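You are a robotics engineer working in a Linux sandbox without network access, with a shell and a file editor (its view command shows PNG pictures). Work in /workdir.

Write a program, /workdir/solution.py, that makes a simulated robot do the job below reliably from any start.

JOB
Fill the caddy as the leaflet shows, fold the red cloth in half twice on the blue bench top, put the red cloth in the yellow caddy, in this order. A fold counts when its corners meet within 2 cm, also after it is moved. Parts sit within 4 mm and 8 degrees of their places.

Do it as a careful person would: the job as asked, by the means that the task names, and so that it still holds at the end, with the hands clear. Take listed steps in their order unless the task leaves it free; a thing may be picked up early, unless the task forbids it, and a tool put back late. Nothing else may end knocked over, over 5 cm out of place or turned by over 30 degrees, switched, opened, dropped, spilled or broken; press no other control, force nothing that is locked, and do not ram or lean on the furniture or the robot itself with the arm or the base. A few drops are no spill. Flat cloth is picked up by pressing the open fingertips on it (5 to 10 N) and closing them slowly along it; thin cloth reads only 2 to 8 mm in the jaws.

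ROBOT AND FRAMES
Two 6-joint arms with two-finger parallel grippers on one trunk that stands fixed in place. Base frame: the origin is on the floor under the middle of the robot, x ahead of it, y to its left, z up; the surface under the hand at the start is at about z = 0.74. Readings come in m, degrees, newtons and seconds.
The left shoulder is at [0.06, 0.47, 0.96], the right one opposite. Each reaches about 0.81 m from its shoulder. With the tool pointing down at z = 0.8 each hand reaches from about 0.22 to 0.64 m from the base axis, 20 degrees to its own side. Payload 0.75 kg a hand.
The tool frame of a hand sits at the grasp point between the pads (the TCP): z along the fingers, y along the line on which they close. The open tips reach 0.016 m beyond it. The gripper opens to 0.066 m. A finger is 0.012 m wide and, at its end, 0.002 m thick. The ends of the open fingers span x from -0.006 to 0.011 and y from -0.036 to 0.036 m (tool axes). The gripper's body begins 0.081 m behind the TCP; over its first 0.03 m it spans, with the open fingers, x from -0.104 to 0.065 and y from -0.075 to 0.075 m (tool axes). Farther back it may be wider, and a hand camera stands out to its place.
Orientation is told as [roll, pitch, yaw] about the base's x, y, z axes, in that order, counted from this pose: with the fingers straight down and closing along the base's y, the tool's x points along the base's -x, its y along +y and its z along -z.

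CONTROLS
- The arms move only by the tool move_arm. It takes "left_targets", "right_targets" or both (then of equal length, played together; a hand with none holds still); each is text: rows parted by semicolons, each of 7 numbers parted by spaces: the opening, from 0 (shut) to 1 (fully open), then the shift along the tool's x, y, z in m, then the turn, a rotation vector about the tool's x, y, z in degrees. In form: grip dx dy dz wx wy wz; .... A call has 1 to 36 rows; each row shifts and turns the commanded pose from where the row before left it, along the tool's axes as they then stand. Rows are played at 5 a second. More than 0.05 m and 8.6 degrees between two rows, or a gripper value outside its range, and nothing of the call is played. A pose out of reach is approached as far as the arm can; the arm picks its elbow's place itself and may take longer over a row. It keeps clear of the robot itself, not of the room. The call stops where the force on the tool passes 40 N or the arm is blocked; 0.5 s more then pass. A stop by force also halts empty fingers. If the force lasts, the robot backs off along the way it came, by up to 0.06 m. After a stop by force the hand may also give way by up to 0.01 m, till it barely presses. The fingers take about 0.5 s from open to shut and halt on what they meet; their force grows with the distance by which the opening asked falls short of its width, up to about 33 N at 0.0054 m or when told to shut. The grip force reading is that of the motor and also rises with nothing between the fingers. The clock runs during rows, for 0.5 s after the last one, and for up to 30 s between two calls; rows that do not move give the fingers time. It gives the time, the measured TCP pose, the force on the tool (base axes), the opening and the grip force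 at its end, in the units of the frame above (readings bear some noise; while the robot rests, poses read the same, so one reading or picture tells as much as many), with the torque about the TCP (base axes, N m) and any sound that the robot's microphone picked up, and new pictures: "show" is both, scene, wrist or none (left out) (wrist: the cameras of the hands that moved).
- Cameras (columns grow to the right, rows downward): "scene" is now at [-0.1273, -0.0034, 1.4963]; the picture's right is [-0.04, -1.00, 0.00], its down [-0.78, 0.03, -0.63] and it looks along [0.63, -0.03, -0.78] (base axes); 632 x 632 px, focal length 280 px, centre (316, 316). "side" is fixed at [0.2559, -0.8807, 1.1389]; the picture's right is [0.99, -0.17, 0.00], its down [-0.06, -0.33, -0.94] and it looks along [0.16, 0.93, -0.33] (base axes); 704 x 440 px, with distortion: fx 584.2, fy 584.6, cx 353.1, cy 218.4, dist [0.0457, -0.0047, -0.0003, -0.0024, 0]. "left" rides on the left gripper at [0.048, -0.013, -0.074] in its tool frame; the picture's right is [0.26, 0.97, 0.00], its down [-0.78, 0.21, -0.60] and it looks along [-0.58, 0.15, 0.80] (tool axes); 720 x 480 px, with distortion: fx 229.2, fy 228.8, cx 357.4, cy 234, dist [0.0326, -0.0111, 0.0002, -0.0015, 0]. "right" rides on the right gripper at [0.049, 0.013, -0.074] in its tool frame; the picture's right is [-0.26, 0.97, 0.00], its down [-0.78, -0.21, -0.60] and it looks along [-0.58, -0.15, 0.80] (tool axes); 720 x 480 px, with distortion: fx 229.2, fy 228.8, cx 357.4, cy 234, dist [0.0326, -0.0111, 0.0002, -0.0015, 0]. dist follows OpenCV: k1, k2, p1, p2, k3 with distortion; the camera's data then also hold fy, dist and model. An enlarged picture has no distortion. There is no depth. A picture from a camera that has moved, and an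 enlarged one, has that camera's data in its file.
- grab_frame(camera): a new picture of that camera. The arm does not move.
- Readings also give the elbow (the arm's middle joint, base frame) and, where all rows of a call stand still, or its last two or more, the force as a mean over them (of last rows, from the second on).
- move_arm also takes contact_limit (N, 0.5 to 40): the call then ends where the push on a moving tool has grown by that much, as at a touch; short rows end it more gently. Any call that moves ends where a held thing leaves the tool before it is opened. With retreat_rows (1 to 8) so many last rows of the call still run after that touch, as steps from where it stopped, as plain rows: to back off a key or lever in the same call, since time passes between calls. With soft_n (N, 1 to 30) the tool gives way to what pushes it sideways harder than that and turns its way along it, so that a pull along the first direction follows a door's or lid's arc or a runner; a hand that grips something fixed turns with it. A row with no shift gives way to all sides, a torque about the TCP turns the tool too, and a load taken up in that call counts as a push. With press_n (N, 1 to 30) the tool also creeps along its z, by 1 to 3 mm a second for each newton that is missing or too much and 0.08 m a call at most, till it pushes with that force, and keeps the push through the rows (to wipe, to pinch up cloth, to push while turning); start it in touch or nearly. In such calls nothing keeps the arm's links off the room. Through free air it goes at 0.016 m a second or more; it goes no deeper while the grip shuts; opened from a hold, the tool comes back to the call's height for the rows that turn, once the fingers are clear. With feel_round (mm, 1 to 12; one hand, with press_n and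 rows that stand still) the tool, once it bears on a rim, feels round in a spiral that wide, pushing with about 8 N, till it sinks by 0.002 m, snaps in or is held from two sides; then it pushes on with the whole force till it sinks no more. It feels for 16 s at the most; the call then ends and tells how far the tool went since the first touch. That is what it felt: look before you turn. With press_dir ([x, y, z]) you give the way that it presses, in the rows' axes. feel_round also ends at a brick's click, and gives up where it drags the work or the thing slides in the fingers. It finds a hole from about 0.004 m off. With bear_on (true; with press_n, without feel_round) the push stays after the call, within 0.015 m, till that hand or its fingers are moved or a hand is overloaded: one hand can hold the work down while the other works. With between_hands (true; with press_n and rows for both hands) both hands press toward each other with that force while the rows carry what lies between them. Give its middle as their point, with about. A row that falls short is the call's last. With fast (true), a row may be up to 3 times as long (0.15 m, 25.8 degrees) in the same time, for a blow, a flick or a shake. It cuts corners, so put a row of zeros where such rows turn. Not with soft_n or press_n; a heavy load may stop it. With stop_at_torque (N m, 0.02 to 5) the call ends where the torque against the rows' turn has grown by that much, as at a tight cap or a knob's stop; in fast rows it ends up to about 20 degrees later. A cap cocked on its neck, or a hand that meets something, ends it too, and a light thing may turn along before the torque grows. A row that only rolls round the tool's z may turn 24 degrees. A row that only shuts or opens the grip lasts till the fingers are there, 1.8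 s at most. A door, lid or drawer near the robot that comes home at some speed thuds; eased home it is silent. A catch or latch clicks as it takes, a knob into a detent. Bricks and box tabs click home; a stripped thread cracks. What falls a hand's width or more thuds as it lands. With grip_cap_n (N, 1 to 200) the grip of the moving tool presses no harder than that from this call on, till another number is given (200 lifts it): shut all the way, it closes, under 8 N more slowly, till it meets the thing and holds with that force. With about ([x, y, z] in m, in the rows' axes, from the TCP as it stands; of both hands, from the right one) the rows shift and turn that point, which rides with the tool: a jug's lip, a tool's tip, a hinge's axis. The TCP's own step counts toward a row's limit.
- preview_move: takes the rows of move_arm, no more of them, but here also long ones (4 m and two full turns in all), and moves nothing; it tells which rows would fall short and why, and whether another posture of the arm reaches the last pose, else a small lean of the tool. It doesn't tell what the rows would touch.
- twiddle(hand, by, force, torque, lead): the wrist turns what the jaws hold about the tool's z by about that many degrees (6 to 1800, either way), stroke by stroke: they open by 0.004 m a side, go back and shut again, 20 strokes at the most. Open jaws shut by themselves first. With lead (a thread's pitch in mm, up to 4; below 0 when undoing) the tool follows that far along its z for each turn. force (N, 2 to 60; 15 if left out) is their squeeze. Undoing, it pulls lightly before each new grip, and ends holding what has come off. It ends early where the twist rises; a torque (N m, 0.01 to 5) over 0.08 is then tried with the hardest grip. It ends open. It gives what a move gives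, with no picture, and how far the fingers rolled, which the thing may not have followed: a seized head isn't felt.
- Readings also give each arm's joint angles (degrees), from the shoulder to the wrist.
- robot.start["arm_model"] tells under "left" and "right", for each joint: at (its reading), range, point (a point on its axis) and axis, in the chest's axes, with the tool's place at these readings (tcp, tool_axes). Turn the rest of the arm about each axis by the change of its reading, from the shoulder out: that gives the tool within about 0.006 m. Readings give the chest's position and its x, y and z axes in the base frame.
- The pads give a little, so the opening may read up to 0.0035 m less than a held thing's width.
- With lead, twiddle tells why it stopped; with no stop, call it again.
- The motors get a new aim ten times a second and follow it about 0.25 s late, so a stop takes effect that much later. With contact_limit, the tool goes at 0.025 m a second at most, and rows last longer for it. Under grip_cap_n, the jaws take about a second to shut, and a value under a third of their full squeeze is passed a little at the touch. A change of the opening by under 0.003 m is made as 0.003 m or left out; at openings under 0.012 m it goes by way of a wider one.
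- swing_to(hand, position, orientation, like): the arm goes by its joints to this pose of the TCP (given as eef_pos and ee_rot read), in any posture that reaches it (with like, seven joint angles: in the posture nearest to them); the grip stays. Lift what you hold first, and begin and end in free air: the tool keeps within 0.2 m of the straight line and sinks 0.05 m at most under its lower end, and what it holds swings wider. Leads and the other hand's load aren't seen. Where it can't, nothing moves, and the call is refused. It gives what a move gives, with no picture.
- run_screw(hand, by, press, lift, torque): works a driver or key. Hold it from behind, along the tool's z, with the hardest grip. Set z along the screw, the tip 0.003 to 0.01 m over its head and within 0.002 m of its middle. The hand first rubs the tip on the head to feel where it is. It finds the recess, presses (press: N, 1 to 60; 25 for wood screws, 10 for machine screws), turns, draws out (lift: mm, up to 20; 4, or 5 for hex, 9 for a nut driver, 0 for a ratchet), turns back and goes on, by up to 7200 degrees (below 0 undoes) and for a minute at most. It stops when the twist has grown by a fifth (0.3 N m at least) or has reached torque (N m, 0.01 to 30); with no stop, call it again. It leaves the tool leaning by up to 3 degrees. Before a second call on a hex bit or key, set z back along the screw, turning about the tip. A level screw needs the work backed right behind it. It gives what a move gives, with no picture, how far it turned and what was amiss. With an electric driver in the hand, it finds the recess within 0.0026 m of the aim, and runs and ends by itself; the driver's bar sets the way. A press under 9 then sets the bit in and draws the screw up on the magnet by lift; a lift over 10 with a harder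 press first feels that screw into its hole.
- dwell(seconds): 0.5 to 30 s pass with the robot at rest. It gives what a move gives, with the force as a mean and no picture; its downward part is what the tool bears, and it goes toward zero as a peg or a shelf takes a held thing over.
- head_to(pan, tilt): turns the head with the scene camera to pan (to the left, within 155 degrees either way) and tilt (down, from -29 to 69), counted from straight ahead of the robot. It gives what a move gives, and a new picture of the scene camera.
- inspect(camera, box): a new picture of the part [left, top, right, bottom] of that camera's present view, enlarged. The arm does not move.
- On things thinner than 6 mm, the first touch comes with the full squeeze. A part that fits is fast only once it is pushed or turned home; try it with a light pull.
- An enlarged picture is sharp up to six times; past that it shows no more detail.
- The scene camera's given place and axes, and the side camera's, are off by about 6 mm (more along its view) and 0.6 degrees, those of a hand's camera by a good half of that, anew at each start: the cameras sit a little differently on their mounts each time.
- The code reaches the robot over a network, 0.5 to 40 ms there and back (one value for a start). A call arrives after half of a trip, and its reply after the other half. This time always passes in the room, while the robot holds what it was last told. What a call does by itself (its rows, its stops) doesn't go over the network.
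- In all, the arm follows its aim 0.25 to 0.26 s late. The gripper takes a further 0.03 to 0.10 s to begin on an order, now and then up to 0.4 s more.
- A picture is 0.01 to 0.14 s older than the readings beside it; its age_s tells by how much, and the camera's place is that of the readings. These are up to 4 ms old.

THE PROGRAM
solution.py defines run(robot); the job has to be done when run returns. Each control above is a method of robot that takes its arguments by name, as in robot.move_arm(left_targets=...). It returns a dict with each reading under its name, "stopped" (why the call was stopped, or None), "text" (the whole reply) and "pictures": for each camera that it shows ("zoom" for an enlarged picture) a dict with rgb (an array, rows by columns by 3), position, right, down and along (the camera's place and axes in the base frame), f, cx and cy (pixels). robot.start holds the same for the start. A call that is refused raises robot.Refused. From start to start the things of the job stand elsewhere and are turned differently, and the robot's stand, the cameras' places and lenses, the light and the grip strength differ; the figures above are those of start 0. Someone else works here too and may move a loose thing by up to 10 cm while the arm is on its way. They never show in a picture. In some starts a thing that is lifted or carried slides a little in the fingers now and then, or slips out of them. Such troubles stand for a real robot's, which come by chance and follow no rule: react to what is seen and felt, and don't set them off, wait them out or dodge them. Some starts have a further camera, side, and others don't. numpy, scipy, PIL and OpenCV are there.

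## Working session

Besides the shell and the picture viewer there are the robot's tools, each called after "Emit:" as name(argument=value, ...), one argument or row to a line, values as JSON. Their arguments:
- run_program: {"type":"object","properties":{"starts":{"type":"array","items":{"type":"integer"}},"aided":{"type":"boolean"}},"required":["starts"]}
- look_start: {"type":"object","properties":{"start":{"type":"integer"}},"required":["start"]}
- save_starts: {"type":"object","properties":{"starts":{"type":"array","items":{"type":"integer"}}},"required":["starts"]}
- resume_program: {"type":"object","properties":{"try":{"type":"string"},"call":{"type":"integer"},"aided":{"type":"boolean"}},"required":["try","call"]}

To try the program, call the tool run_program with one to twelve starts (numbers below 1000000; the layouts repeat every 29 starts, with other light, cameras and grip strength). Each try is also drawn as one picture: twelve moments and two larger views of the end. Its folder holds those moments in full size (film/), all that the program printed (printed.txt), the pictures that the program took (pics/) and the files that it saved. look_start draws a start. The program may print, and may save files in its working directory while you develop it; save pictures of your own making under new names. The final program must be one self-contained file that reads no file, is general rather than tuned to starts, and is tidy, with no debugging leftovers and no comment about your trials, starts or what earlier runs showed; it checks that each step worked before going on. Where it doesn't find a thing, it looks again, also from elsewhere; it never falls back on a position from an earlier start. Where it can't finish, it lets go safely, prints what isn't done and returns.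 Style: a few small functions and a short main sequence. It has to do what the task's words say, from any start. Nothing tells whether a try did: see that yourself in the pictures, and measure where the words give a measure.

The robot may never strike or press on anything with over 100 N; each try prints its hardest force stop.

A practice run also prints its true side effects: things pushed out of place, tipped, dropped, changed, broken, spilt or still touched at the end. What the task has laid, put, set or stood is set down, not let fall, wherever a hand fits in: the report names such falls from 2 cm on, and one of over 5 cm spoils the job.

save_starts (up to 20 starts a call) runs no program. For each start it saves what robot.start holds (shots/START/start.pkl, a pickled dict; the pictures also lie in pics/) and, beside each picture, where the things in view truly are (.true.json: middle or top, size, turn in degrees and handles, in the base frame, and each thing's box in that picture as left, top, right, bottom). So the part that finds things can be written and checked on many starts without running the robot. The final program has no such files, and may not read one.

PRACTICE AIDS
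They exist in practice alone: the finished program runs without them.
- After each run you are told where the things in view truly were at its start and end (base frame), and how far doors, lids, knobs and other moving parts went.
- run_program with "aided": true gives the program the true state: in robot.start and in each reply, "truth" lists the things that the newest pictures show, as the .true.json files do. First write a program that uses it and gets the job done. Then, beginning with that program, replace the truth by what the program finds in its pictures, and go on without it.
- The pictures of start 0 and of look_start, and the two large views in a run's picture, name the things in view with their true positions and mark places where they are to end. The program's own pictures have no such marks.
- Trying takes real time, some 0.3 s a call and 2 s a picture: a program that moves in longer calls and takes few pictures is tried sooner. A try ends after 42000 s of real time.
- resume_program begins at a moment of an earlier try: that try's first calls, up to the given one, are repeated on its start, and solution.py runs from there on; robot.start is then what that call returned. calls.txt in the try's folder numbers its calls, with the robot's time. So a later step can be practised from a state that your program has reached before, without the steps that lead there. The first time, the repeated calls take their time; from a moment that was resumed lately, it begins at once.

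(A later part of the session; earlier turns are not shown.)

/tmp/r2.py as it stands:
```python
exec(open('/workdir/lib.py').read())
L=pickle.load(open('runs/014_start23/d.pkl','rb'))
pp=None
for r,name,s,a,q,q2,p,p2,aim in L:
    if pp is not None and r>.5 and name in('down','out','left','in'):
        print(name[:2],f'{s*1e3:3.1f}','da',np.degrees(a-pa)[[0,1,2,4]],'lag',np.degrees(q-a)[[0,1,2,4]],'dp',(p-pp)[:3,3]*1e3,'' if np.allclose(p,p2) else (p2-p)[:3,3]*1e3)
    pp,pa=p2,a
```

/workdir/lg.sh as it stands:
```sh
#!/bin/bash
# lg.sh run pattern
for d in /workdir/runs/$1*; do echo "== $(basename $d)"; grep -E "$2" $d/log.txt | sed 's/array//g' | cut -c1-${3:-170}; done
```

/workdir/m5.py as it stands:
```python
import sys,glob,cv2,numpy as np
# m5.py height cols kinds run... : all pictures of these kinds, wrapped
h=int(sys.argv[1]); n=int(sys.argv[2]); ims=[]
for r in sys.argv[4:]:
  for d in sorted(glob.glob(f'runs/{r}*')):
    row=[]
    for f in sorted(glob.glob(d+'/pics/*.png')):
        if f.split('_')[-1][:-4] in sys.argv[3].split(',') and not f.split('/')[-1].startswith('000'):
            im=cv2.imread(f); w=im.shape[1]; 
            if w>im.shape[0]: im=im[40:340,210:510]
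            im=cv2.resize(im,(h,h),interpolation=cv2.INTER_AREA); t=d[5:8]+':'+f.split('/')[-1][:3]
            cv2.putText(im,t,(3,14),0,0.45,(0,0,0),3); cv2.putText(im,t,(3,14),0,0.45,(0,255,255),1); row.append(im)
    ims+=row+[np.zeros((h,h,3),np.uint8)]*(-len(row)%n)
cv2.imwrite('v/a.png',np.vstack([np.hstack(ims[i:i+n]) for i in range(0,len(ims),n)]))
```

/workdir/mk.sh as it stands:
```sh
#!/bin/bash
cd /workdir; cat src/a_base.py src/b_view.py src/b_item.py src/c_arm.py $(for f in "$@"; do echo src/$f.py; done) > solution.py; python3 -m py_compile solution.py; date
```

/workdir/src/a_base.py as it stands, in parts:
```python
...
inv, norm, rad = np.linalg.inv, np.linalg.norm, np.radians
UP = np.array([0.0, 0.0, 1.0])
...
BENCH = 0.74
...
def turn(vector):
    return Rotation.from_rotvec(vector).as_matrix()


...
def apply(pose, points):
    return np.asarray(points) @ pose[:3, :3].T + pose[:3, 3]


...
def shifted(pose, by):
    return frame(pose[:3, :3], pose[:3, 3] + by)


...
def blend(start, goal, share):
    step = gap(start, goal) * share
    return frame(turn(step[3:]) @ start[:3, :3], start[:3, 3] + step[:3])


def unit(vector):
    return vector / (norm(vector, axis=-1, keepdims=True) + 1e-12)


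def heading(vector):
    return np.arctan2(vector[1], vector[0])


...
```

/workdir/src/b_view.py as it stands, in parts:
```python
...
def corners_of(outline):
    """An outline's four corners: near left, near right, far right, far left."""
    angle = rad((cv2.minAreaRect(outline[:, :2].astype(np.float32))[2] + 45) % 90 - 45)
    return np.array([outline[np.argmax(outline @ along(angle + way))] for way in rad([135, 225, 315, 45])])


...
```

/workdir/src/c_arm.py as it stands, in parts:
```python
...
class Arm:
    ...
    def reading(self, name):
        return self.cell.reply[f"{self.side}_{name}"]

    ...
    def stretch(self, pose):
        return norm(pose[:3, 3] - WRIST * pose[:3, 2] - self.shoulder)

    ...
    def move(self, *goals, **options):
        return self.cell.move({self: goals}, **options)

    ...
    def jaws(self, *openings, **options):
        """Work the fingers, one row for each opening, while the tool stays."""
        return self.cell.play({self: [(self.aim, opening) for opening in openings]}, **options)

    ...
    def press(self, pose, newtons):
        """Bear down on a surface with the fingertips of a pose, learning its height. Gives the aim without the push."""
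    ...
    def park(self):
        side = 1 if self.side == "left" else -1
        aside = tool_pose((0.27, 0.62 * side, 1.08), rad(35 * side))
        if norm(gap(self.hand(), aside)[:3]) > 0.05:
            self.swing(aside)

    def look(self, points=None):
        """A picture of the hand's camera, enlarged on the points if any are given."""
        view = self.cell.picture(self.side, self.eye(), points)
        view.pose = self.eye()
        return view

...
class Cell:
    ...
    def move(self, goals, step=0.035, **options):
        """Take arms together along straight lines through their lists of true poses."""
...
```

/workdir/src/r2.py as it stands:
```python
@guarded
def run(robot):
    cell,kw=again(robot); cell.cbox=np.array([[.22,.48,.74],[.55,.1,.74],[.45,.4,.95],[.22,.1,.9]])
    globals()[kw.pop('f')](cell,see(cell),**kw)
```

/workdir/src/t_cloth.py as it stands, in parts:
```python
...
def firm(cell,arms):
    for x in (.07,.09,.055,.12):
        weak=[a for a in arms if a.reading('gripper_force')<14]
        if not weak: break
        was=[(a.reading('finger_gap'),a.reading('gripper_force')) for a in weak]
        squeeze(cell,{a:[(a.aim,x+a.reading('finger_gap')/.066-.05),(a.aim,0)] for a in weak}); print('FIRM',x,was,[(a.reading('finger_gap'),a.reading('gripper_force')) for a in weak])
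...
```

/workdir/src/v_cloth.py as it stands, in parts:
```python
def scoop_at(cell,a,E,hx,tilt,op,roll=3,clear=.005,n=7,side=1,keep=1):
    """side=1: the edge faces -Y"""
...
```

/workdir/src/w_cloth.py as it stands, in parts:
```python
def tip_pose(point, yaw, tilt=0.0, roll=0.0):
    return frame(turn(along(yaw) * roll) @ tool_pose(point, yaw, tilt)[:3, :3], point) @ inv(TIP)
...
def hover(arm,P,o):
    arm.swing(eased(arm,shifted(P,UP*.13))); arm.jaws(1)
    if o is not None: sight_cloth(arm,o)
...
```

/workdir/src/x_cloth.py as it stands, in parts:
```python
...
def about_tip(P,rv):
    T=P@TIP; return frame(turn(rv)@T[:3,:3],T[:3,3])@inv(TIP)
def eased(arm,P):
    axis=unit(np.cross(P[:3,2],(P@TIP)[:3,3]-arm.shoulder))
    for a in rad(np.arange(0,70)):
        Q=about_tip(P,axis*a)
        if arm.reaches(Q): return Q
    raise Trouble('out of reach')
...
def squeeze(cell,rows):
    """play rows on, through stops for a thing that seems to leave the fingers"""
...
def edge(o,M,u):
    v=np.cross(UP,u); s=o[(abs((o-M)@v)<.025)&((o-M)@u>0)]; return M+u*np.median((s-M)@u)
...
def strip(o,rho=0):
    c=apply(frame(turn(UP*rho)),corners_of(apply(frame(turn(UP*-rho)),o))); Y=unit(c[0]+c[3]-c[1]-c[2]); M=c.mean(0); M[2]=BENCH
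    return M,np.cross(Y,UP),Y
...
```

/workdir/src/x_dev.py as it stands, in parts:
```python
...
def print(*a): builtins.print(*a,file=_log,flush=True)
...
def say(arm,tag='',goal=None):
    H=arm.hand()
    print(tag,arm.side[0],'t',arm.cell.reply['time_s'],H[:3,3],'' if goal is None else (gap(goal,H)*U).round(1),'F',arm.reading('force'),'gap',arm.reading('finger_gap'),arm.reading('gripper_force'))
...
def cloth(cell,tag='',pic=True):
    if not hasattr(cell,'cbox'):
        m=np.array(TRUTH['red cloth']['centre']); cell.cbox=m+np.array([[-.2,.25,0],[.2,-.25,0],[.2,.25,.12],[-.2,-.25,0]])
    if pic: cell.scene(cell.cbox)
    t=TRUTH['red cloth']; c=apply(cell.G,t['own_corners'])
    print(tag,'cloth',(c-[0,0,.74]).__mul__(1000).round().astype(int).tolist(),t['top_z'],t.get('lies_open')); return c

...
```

View /workdir/v/a.png

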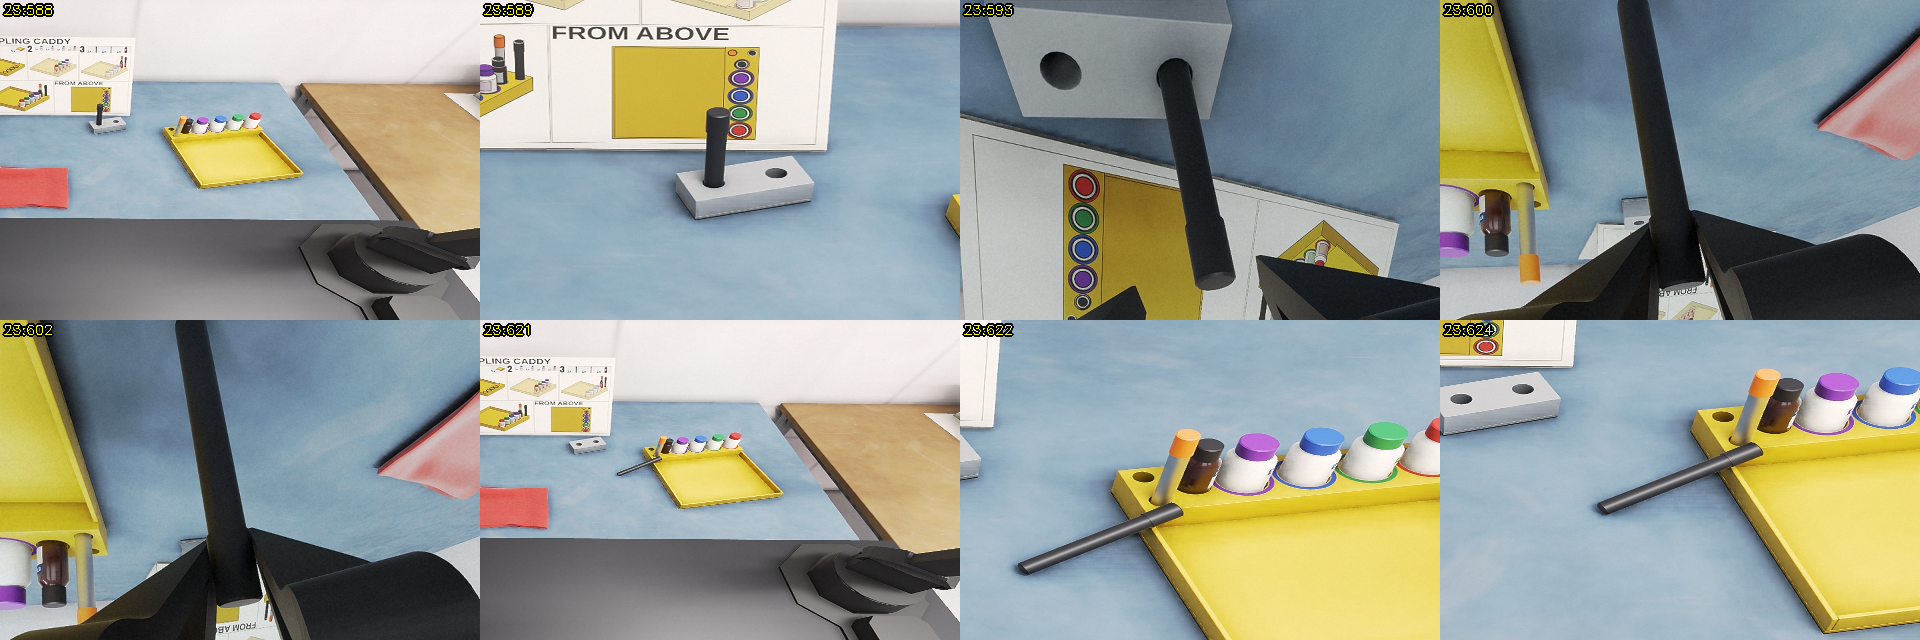

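```bash
cd /workdir; cat >> src/t_cloth.py <<'E'
def drag_in(cell,o,op=.5,keep=.5,clear=.005,roll=3,n=6,where=0,over=.045,end=.085,lean=25):
    L,R=cell.arms; M,X,Y=strip(o); hx=heading(X); E=edge(o,M+X*where,-Y); E[2]=BENCH; C=cell.caddy
    t=next(t for t in rad(np.arange(0,45,1)) if R.stretch(tip_pose(E+Y*.03,hx,t,rad(roll)))<.58); print('tiltR',np.degrees(t))
    hover(R,tip_pose(E+Y*.02,hx,t),o); P=scoop_at(cell,R,E,hx,t,op,roll,clear,n,keep=keep); R.look(); a=tip(R); a[2]=BENCH; cloth(cell,'shut',False); rel(cell,'shut')
    way=-C[:3,1]; mid=apply(C,[-.028,0,0]); yaw=heading(way)+np.pi/2
    cell.cbox=np.array([[.25,.2,.74],[.55,-.5,.74],[.55,.2,.74],[.25,-.5,.74]])
    def at(s,z,lean=0): return eased(R,tip_pose(mid+way*s+UP*z,yaw,0,rad(lean)))
    R.move(eased(R,tip_pose(a+UP*.015,hx,t)),step=.01); R.move(at(-.2,.015,10),at(-.15,over,15),step=.015); cloth(cell,'before'); rel(cell,'before')
    R.move(at(-.07,over,15),step=.015); cloth(cell,'on'); rel(cell,'on')
    R.move(at(0,.025,20),step=.015); cloth(cell,'half'); rel(cell,'half')
    R.move(at(end,.016,lean),step=.015); cloth(cell,'laid'); rel(cell,'laid')
    R.jaws(.2,.3,.3); R.move(at(end+.012,.04,lean),at(end,.16,0),step=.02); R.park(); cloth(cell,'in'); rel(cell,'in')
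    print('in caddy',(apply(inv(C),own(cell))*1e3).round().tolist())
E
sed -i 's/cell.cbox=np.array(.*/cell.cbox=np.array([[.22,.28,.74],[.5,-.06,.74],[.45,.25,.8],[.22,-.06,.8]])/' src/r2.py
rm -f q/*; echo "[('051_start23',dict(state='043_start23',f='drag_in'))]" > queue.txt; ./mk.sh x_dev x_cloth w_cloth v_cloth u_cloth t_cloth r2
```

```text
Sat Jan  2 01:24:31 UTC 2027
```

Emit:
resume_program(
  try="051_start23",
  call=534,
  aided=true,
)

```text
start 23: the program ran to its end; ended at 638 s after 30 calls; force stops 0; side effects: none; picture: runs/052_start23/film.png
truly, at the start (base frame, m): red capped bottle middle [0.268, -0.536, 0.782], turned 158.0 degrees; green capped bottle middle [0.476, -0.12, 0.782], turned 154.0 degrees; blue capped bottle middle [0.276, -0.342, 0.782], turned -62.0 degrees; purple capped bottle middle [0.237, -0.421, 0.782], turned -87.0 degrees; small spirit bottle middle [0.385, -0.136, 0.785], turned 146.0 degrees; thermometer case middle [0.615, -0.082, 0.807], turned -71.0 degrees; black labelling marker middle [0.599, -0.037, 0.807], turned -71.0 degrees; red cloth middle [0.385, 0.134, 0.741], its own corners [[0.227, 0.329, 0.741], [0.236, -0.053, 0.742], [0.534, -0.055, 0.741], [0.526, 0.327, 0.741]], 100% lying open; blue bench top top [0.56, 0.005, 0.74], turned -90.0 degrees; yellow caddy top [0.453, -0.36, 0.745], turned 12.0 degrees; pen stand middle [0.607, -0.06, 0.755], turned -71.0 degrees; yellow caddy middle [0.48, -0.354, 0.757], turned 12.0 degrees; leaflet middle [0.773, 0.085, 0.873], turned -90.0 degrees
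truly, at the end (base frame, m): red capped bottle middle [0.639, -0.474, 0.787], turned 21.0 degrees; green capped bottle middle [0.623, -0.43, 0.787], turned 20.0 degrees; blue capped bottle middle [0.607, -0.385, 0.787], turned 19.0 degrees; purple capped bottle middle [0.592, -0.341, 0.787], turned 20.0 degrees; small spirit bottle middle [0.579, -0.307, 0.789], turned 20.0 degrees; thermometer case middle [0.552, -0.285, 0.807], turned -62.0 degrees; black labelling marker middle [0.599, -0.037, 0.807], turned -71.0 degrees; red cloth middle [0.429, -0.364, 0.756], its own corners [[0.334, -0.302, 0.741], [0.333, -0.31, 0.75], [0.327, -0.352, 0.774], [0.342, -0.304, 0.742]], 27% lying open; blue bench top top [0.56, 0.005, 0.74], turned -90.0 degrees; yellow caddy top [0.486, -0.425, 0.745], turned 20.0 degrees
```

```bash
cd /workdir; ./lg.sh 052 '.' 200 | grep -v ' cloth '; python3 m5.py 380 5 zoom,right,left 052
```

```text
== 052_start23
JOB 0 051_start23 {'state': '043_start23', 'f': 'drag_in'}
tiltR 20.0
sight right 54 136 [ 2.3  0.5 -0.2 -0.1 -0.2 -0.2]
press r t 615.5 [0.339 0.057 0.759] [-0.8 -0.6 -0.5  0.3  0.1 -0.4] F [1.8, 3.0, 15.3] gap 0.0335 0.4
STOP 617.8 stopped in row 5 (right hand): the held thing left the tool; the commanded pose is now the measured one
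half [(0.0111, 18.9)]
FIRM 0.07 [(0.0037, 10.5)] [(0.0032, 23.1)]
NIP r 1 0.0032 23.1 [ 2.4  2.1  9.5  0.9 -0.8  0.3]
shut rel [[0, 0, 0], [-4, -10, 0], [-23, -48, -2], [8, -11, -2]] SPREAD 53 open 0.26
before rel [[0, 0, 0], [1, -11, 0], [5, -59, -1], [12, -7, -2]] SPREAD 59 open 0.25
on rel [[0, 0, 0], [2, -10, 0], [11, -58, -1], [13, -5, -2]] SPREAD 59 open 0.25
half rel [[0, 0, 0], [0, -10, 0], [1, -60, 0], [12, -7, -2]] SPREAD 60 open 0.25
laid rel [[0, 0, 0], [-1, -7, 10], [-7, -49, 32], [8, -3, 1]] SPREAD 59 open 0.25
in rel [[0, 0, 0], [-1, -8, 9], [-7, -50, 33], [8, -2, 1]] SPREAD 60 open 0.27
in caddy [[-132.0, 81.0, 1.0], [-135.0, 74.0, 10.0], [-149.0, 34.0, 34.0], [-125.0, 78.0, 2.0]]
```

View /workdir/v/a.png

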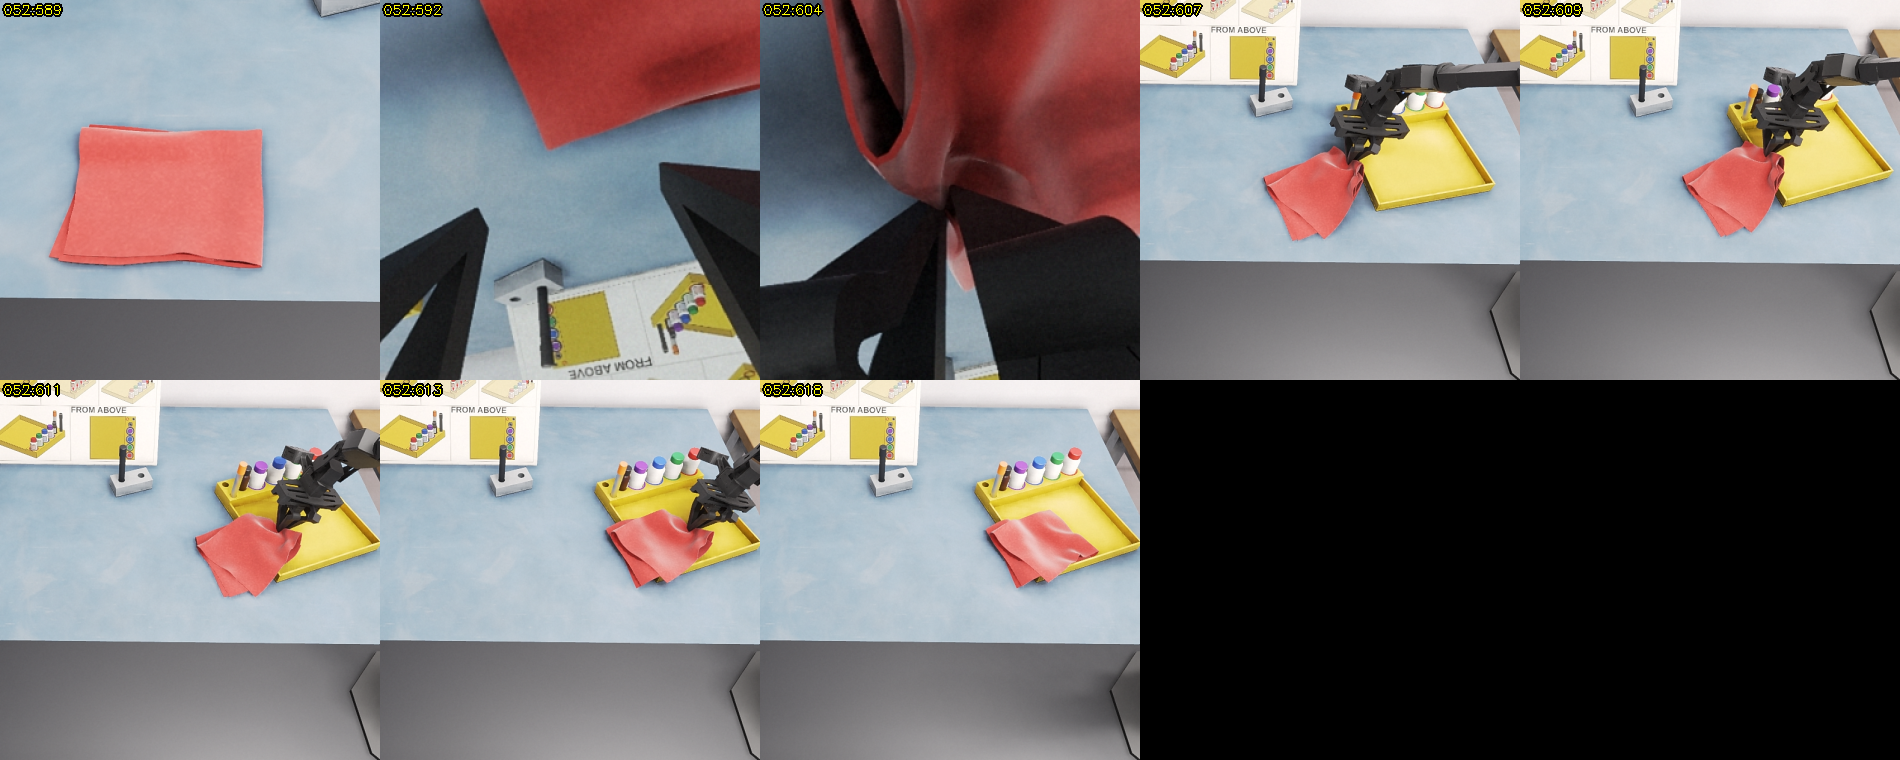

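```bash
cd /workdir; cat >> src/t_cloth.py <<'E'
def corner_pinch(cell,o,w0=.055,n=14,inx=.018,iny=.02,h=0,still=0,diag=0,arm='left',top=.25,flip=1,lean=35):
    a=getattr(cell,arm); M,X,Y=strip(o); c=corners_of(o); C=c[0].copy(); C[2]=BENCH; u=turn(UP*rad(diag))@-Y; yaw=heading(u)+np.pi/2
    O=C+X*inx-Y*iny; r=np.arcsin(h/w0)
    P=tip_pose(O+u*w0/2+UP*(h/2 if h else .005),yaw,0,-r); hover(a,P,o); a.jaws(w0/.066); light=a.press(P,n); say(a,'press',P); a.look(); pushed=a.aim
    ws=np.linspace(w0,.013,13)[1:]
    for part in np.array_split(ws,3):
        squeeze(cell,{a:[(shifted(pushed,-u*still*(w0-w)/2-UP*.0002*(i%2)),w/.066) for i,w in enumerate(part)]}); say(a,'closing',P); a.look(); cloth(cell,'',False)
    d=-u*still*(w0-.013)/2; light=shifted(light,d); half=blend(a.aim,light,.5)
    squeeze(cell,{a:[(half,.19),(half,0),(half,0)]}); firm(cell,[a]); squeeze(cell,{a:[(light,0)]}); say(a,'shut',P); a.look()
    p=tip(a); p[2]=BENCH; print('corner-tip',((own(cell)-tip(a))*1e3).round().tolist()); u=unit(.14*X-.16*Y)
    def at(s,z,lean=0,turned=1): return eased(a,about_tip(tip_pose(p+u*s+UP*z,yaw+rad(41-diag)*turned),np.cross(u,UP)*rad(lean)))
    a.move(at(0,.035,10,0),step=.02); cloth(cell,'lift'); a.look()
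    if own(cell)[3,2]<BENCH+.008: return print('bottom lost')
    a.move(at(.01,.09,10,.4),at(.04,.15,10,.8),step=.02); cloth(cell,'lift2')
    a.move(at(.09,top),step=.02); cloth(cell,'hang'); rel(cell,'hang'); print(tip(a),a.reading('finger_gap'))
    s0,w=(.03,1) if flip else (.26,-1)
    a.move(at(s0,top),step=.02); a.move(at(s0+w*.02,.19),at(s0+w*.08,.15,-w*lean*.4),step=.015); cloth(cell,'drag')
    a.move(at(s0+w*.14,.1,-w*lean*.8),at(s0+w*.19,.05,-w*lean),at(s0+w*.23,.014,-w*lean),step=.015); cloth(cell,'laid'); rel(cell,'laid')
    a.jaws(.2,.3,.3); a.move(at(s0+w*.26,.04,-w*lean),at(s0+w*.27,.14),step=.02); a.park(); cloth(cell,'in'); rel(cell,'in')
E
sed -i 's/cell.cbox=np.array(.*/cell.cbox=np.array([[.22,.48,.74],[.55,.1,.74],[.45,.4,.95],[.22,.1,.9]])/' src/r2.py
rm -f q/*; echo "[('042_start23',dict(state='040_start23',f='corner_pinch',inx=.022,iny=.024)),('042_start23',dict(state='040_start23',f='corner_pinch',inx=.022,iny=-.004,h=.005,still=1,w0=.06))]" > queue.txt; ./mk.sh x_dev x_cloth w_cloth v_cloth u_cloth t_cloth r2
```

```text
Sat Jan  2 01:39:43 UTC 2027
```

Emit:
resume_program(
  try="042_start23",
  call=88,
  aided=true,
)

```text
start 23: the program ran to its end; ended at 142 s after 26 calls; force stops 0; side effects: tap cloth is still touched; picture: runs/053_start23/film.png
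truly, at the start (base frame, m): red capped bottle middle [0.268, -0.536, 0.782], turned 158.0 degrees; green capped bottle middle [0.476, -0.12, 0.782], turned 154.0 degrees; blue capped bottle middle [0.276, -0.342, 0.782], turned -62.0 degrees; purple capped bottle middle [0.237, -0.421, 0.782], turned -87.0 degrees; small spirit bottle middle [0.385, -0.136, 0.785], turned 146.0 degrees; thermometer case middle [0.615, -0.082, 0.807], turned -71.0 degrees; black labelling marker middle [0.599, -0.037, 0.807], turned -71.0 degrees; red cloth middle [0.385, 0.134, 0.741], its own corners [[0.227, 0.329, 0.741], [0.236, -0.053, 0.742], [0.534, -0.055, 0.741], [0.526, 0.327, 0.741]], 100% lying open; blue bench top top [0.56, 0.005, 0.74], turned -90.0 degrees; yellow caddy top [0.453, -0.36, 0.745], turned 12.0 degrees; pen stand middle [0.607, -0.06, 0.755], turned -71.0 degrees; yellow caddy middle [0.48, -0.354, 0.757], turned 12.0 degrees; leaflet middle [0.773, 0.085, 0.873], turned -90.0 degrees
truly, at the end (base frame, m): red capped bottle middle [0.268, -0.536, 0.782], turned 158.0 degrees; green capped bottle middle [0.476, -0.12, 0.782], turned 154.0 degrees; blue capped bottle middle [0.276, -0.342, 0.782], turned -62.0 degrees; purple capped bottle middle [0.237, -0.421, 0.782], turned -87.0 degrees; small spirit bottle middle [0.385, -0.136, 0.785], turned 146.0 degrees; thermometer case middle [0.615, -0.082, 0.807], turned -71.0 degrees; black labelling marker middle [0.599, -0.037, 0.807], turned -71.0 degrees; red cloth middle [0.355, 0.324, 0.749], its own corners [[0.288, 0.421, 0.743], [0.284, 0.411, 0.743], [0.291, 0.372, 0.756], [0.296, 0.41, 0.741]], 26% lying open; blue bench top top [0.56, 0.005, 0.74], turned -90.0 degrees; yellow caddy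 top [0.453, -0.36, 0.745], turned 12.0 degrees
```

Emit:
resume_program(
  try="042_start23",
  call=88,
  aided=true,
)

```text
start 23: the program ran to its end; ended at 134 s after 24 calls; force stops 0; side effects: tap cloth is still touched; picture: runs/054_start23/film.png
truly, at the start (base frame, m): red capped bottle middle [0.268, -0.536, 0.782], turned 158.0 degrees; green capped bottle middle [0.476, -0.12, 0.782], turned 154.0 degrees; blue capped bottle middle [0.276, -0.342, 0.782], turned -62.0 degrees; purple capped bottle middle [0.237, -0.421, 0.782], turned -87.0 degrees; small spirit bottle middle [0.385, -0.136, 0.785], turned 146.0 degrees; thermometer case middle [0.615, -0.082, 0.807], turned -71.0 degrees; black labelling marker middle [0.599, -0.037, 0.807], turned -71.0 degrees; red cloth middle [0.385, 0.134, 0.741], its own corners [[0.227, 0.329, 0.741], [0.236, -0.053, 0.742], [0.534, -0.055, 0.741], [0.526, 0.327, 0.741]], 100% lying open; blue bench top top [0.56, 0.005, 0.74], turned -90.0 degrees; yellow caddy top [0.453, -0.36, 0.745], turned 12.0 degrees; pen stand middle [0.607, -0.06, 0.755], turned -71.0 degrees; yellow caddy middle [0.48, -0.354, 0.757], turned 12.0 degrees; leaflet middle [0.773, 0.085, 0.873], turned -90.0 degrees
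truly, at the end (base frame, m): red capped bottle middle [0.268, -0.536, 0.782], turned 158.0 degrees; green capped bottle middle [0.476, -0.12, 0.782], turned 154.0 degrees; blue capped bottle middle [0.276, -0.342, 0.782], turned -62.0 degrees; purple capped bottle middle [0.237, -0.421, 0.782], turned -87.0 degrees; small spirit bottle middle [0.385, -0.136, 0.785], turned 146.0 degrees; thermometer case middle [0.615, -0.082, 0.807], turned -71.0 degrees; black labelling marker middle [0.599, -0.037, 0.807], turned -71.0 degrees; red cloth middle [0.353, 0.359, 0.755], its own corners [[0.294, 0.42, 0.77], [0.291, 0.426, 0.806], [0.29, 0.422, 0.808], [0.299, 0.447, 0.741]], 25% lying open; blue bench top top [0.56, 0.005, 0.74], turned -90.0 degrees; yellow caddy top [0.453, -0.36, 0.745], turned 12.0 degrees
```

```bash
cd /workdir; ./lg.sh 053 '.' 170 | tail -n +5;./lg.sh 054 '.' 170 | tail -n +5; python3 m5.py 280 7 zoom,right,left 053 054
```

```text
press l t 123.7 [0.329 0.381 0.76 ] [-0.1 -0.2 -1.   0.3 -0.5 -0.4] F [3.9, -1.9, 26.1] gap 0.0546 0.0
STOP 126.1 stopped in row 4 (left hand): the held thing left the tool; the commanded pose is now the measured one
closing l t 126.8 [0.328 0.381 0.76 ] [-0.9 -0.1 -0.8  0.4 -0.4 -0.1] F [2.9, 0.6, 20.6] gap 0.0415 2.1
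 cloth [[300, 424, 1], [297, 416, 2], [302, 412, 4], [308, 414, 0]] 0.762 0.27
STOP 128.8 stopped in row 4 (left hand): the held thing left the tool; the commanded pose is now the measured one
closing l t 129.5 [0.327 0.38  0.76 ] [-1.5 -1.2 -0.8  0.4 -0.5 -0.2] F [4.0, -4.1, 18.2] gap 0.0265 0.0
 cloth [[300, 433, 4], [297, 423, 4], [301, 403, 4], [308, 422, 1]] 0.768 0.27
STOP 131.4 stopped in row 4 (left hand): the held thing left the tool; the commanded pose is now the measured one
closing l t 132.1 [0.327 0.382 0.76 ] [-1.7  0.5 -0.8  0.5 -0.5 -0.3] F [1.4, 1.1, 18.9] gap 0.0117 0.1
 cloth [[301, 433, 3], [297, 423, 5], [301, 400, 4], [308, 422, 1]] 0.777 0.25
FIRM 0.07 [(0.0039, 5.6)] [(0.0026, 23.0)]
shut l t 140.8 [0.327 0.382 0.761] [-1.5  0.7 -0.4  0.4 -0.3 -0.5] F [-3.4, 2.4, 6.5] gap 0.0026 23.4
corner-tip [[-25.0, 48.0, -2.0], [-28.0, 39.0, 1.0], [-24.0, 14.0, -1.0], [-17.0, 37.0, -4.0]]
lift cloth [[301, 434, 3], [297, 424, 3], [304, 385, 15], [309, 423, 1]] 0.793 0.26
bottom lost
press l t 123.9 [0.328 0.408 0.758] [-0.4 -0.2 -0.6  0.1 -0.4 -0.3] F [3.3, -1.0, 28.5] gap 0.0592 0.1
STOP 125.7 stopped in row 4 (left hand): the held thing left the tool; the commanded pose is now the measured one
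closing l t 126.4 [0.328 0.413 0.758] [-0.7  4.4 -0.9  0.  -0.3 -0.4] F [3.6, -4.9, 17.6] gap 0.0439 2.6
 cloth [[302, 434, 3], [299, 433, 17], [304, 428, 21], [311, 432, 1]] 0.762 0.28
STOP 128.6 stopped in row 4 (left hand): the held thing left the tool; the commanded pose is now the measured one
closing l t 129.4 [0.329 0.422 0.758] [-0.3 13.2 -0.7  0.1 -0.5 -0.5] F [2.5, -5.7, 22.2] gap 0.0281 3.1
 cloth [[303, 437, 3], [301, 439, 27], [304, 433, 32], [311, 432, 1]] 0.772 0.26
closing l t 130.8 [0.328 0.428 0.758] [-0.4 19.6 -0.7  0.1 -0.2 -0.5] F [0.7, -8.0, 29.9] gap 0.0136 7.9
 cloth [[304, 438, 1], [302, 438, 35], [303, 426, 40], [311, 437, 1]] 0.78 0.24
shut l t 133.4 [0.329 0.428 0.759] [-0.  20.   0.1 -0.2 -0.3 -0.5] F [-0.5, -2.0, 15.1] gap 0.0105 20.8
corner-tip [[-23.0, 5.0, -2.0], [-22.0, 10.0, 34.0], [-23.0, 3.0, 37.0], [-16.0, 13.0, -2.0]]
lift cloth [[307, 433, 30], [304, 440, 66], [303, 435, 68], [312, 460, 1]] 0.81 0.25
bottom lost
```

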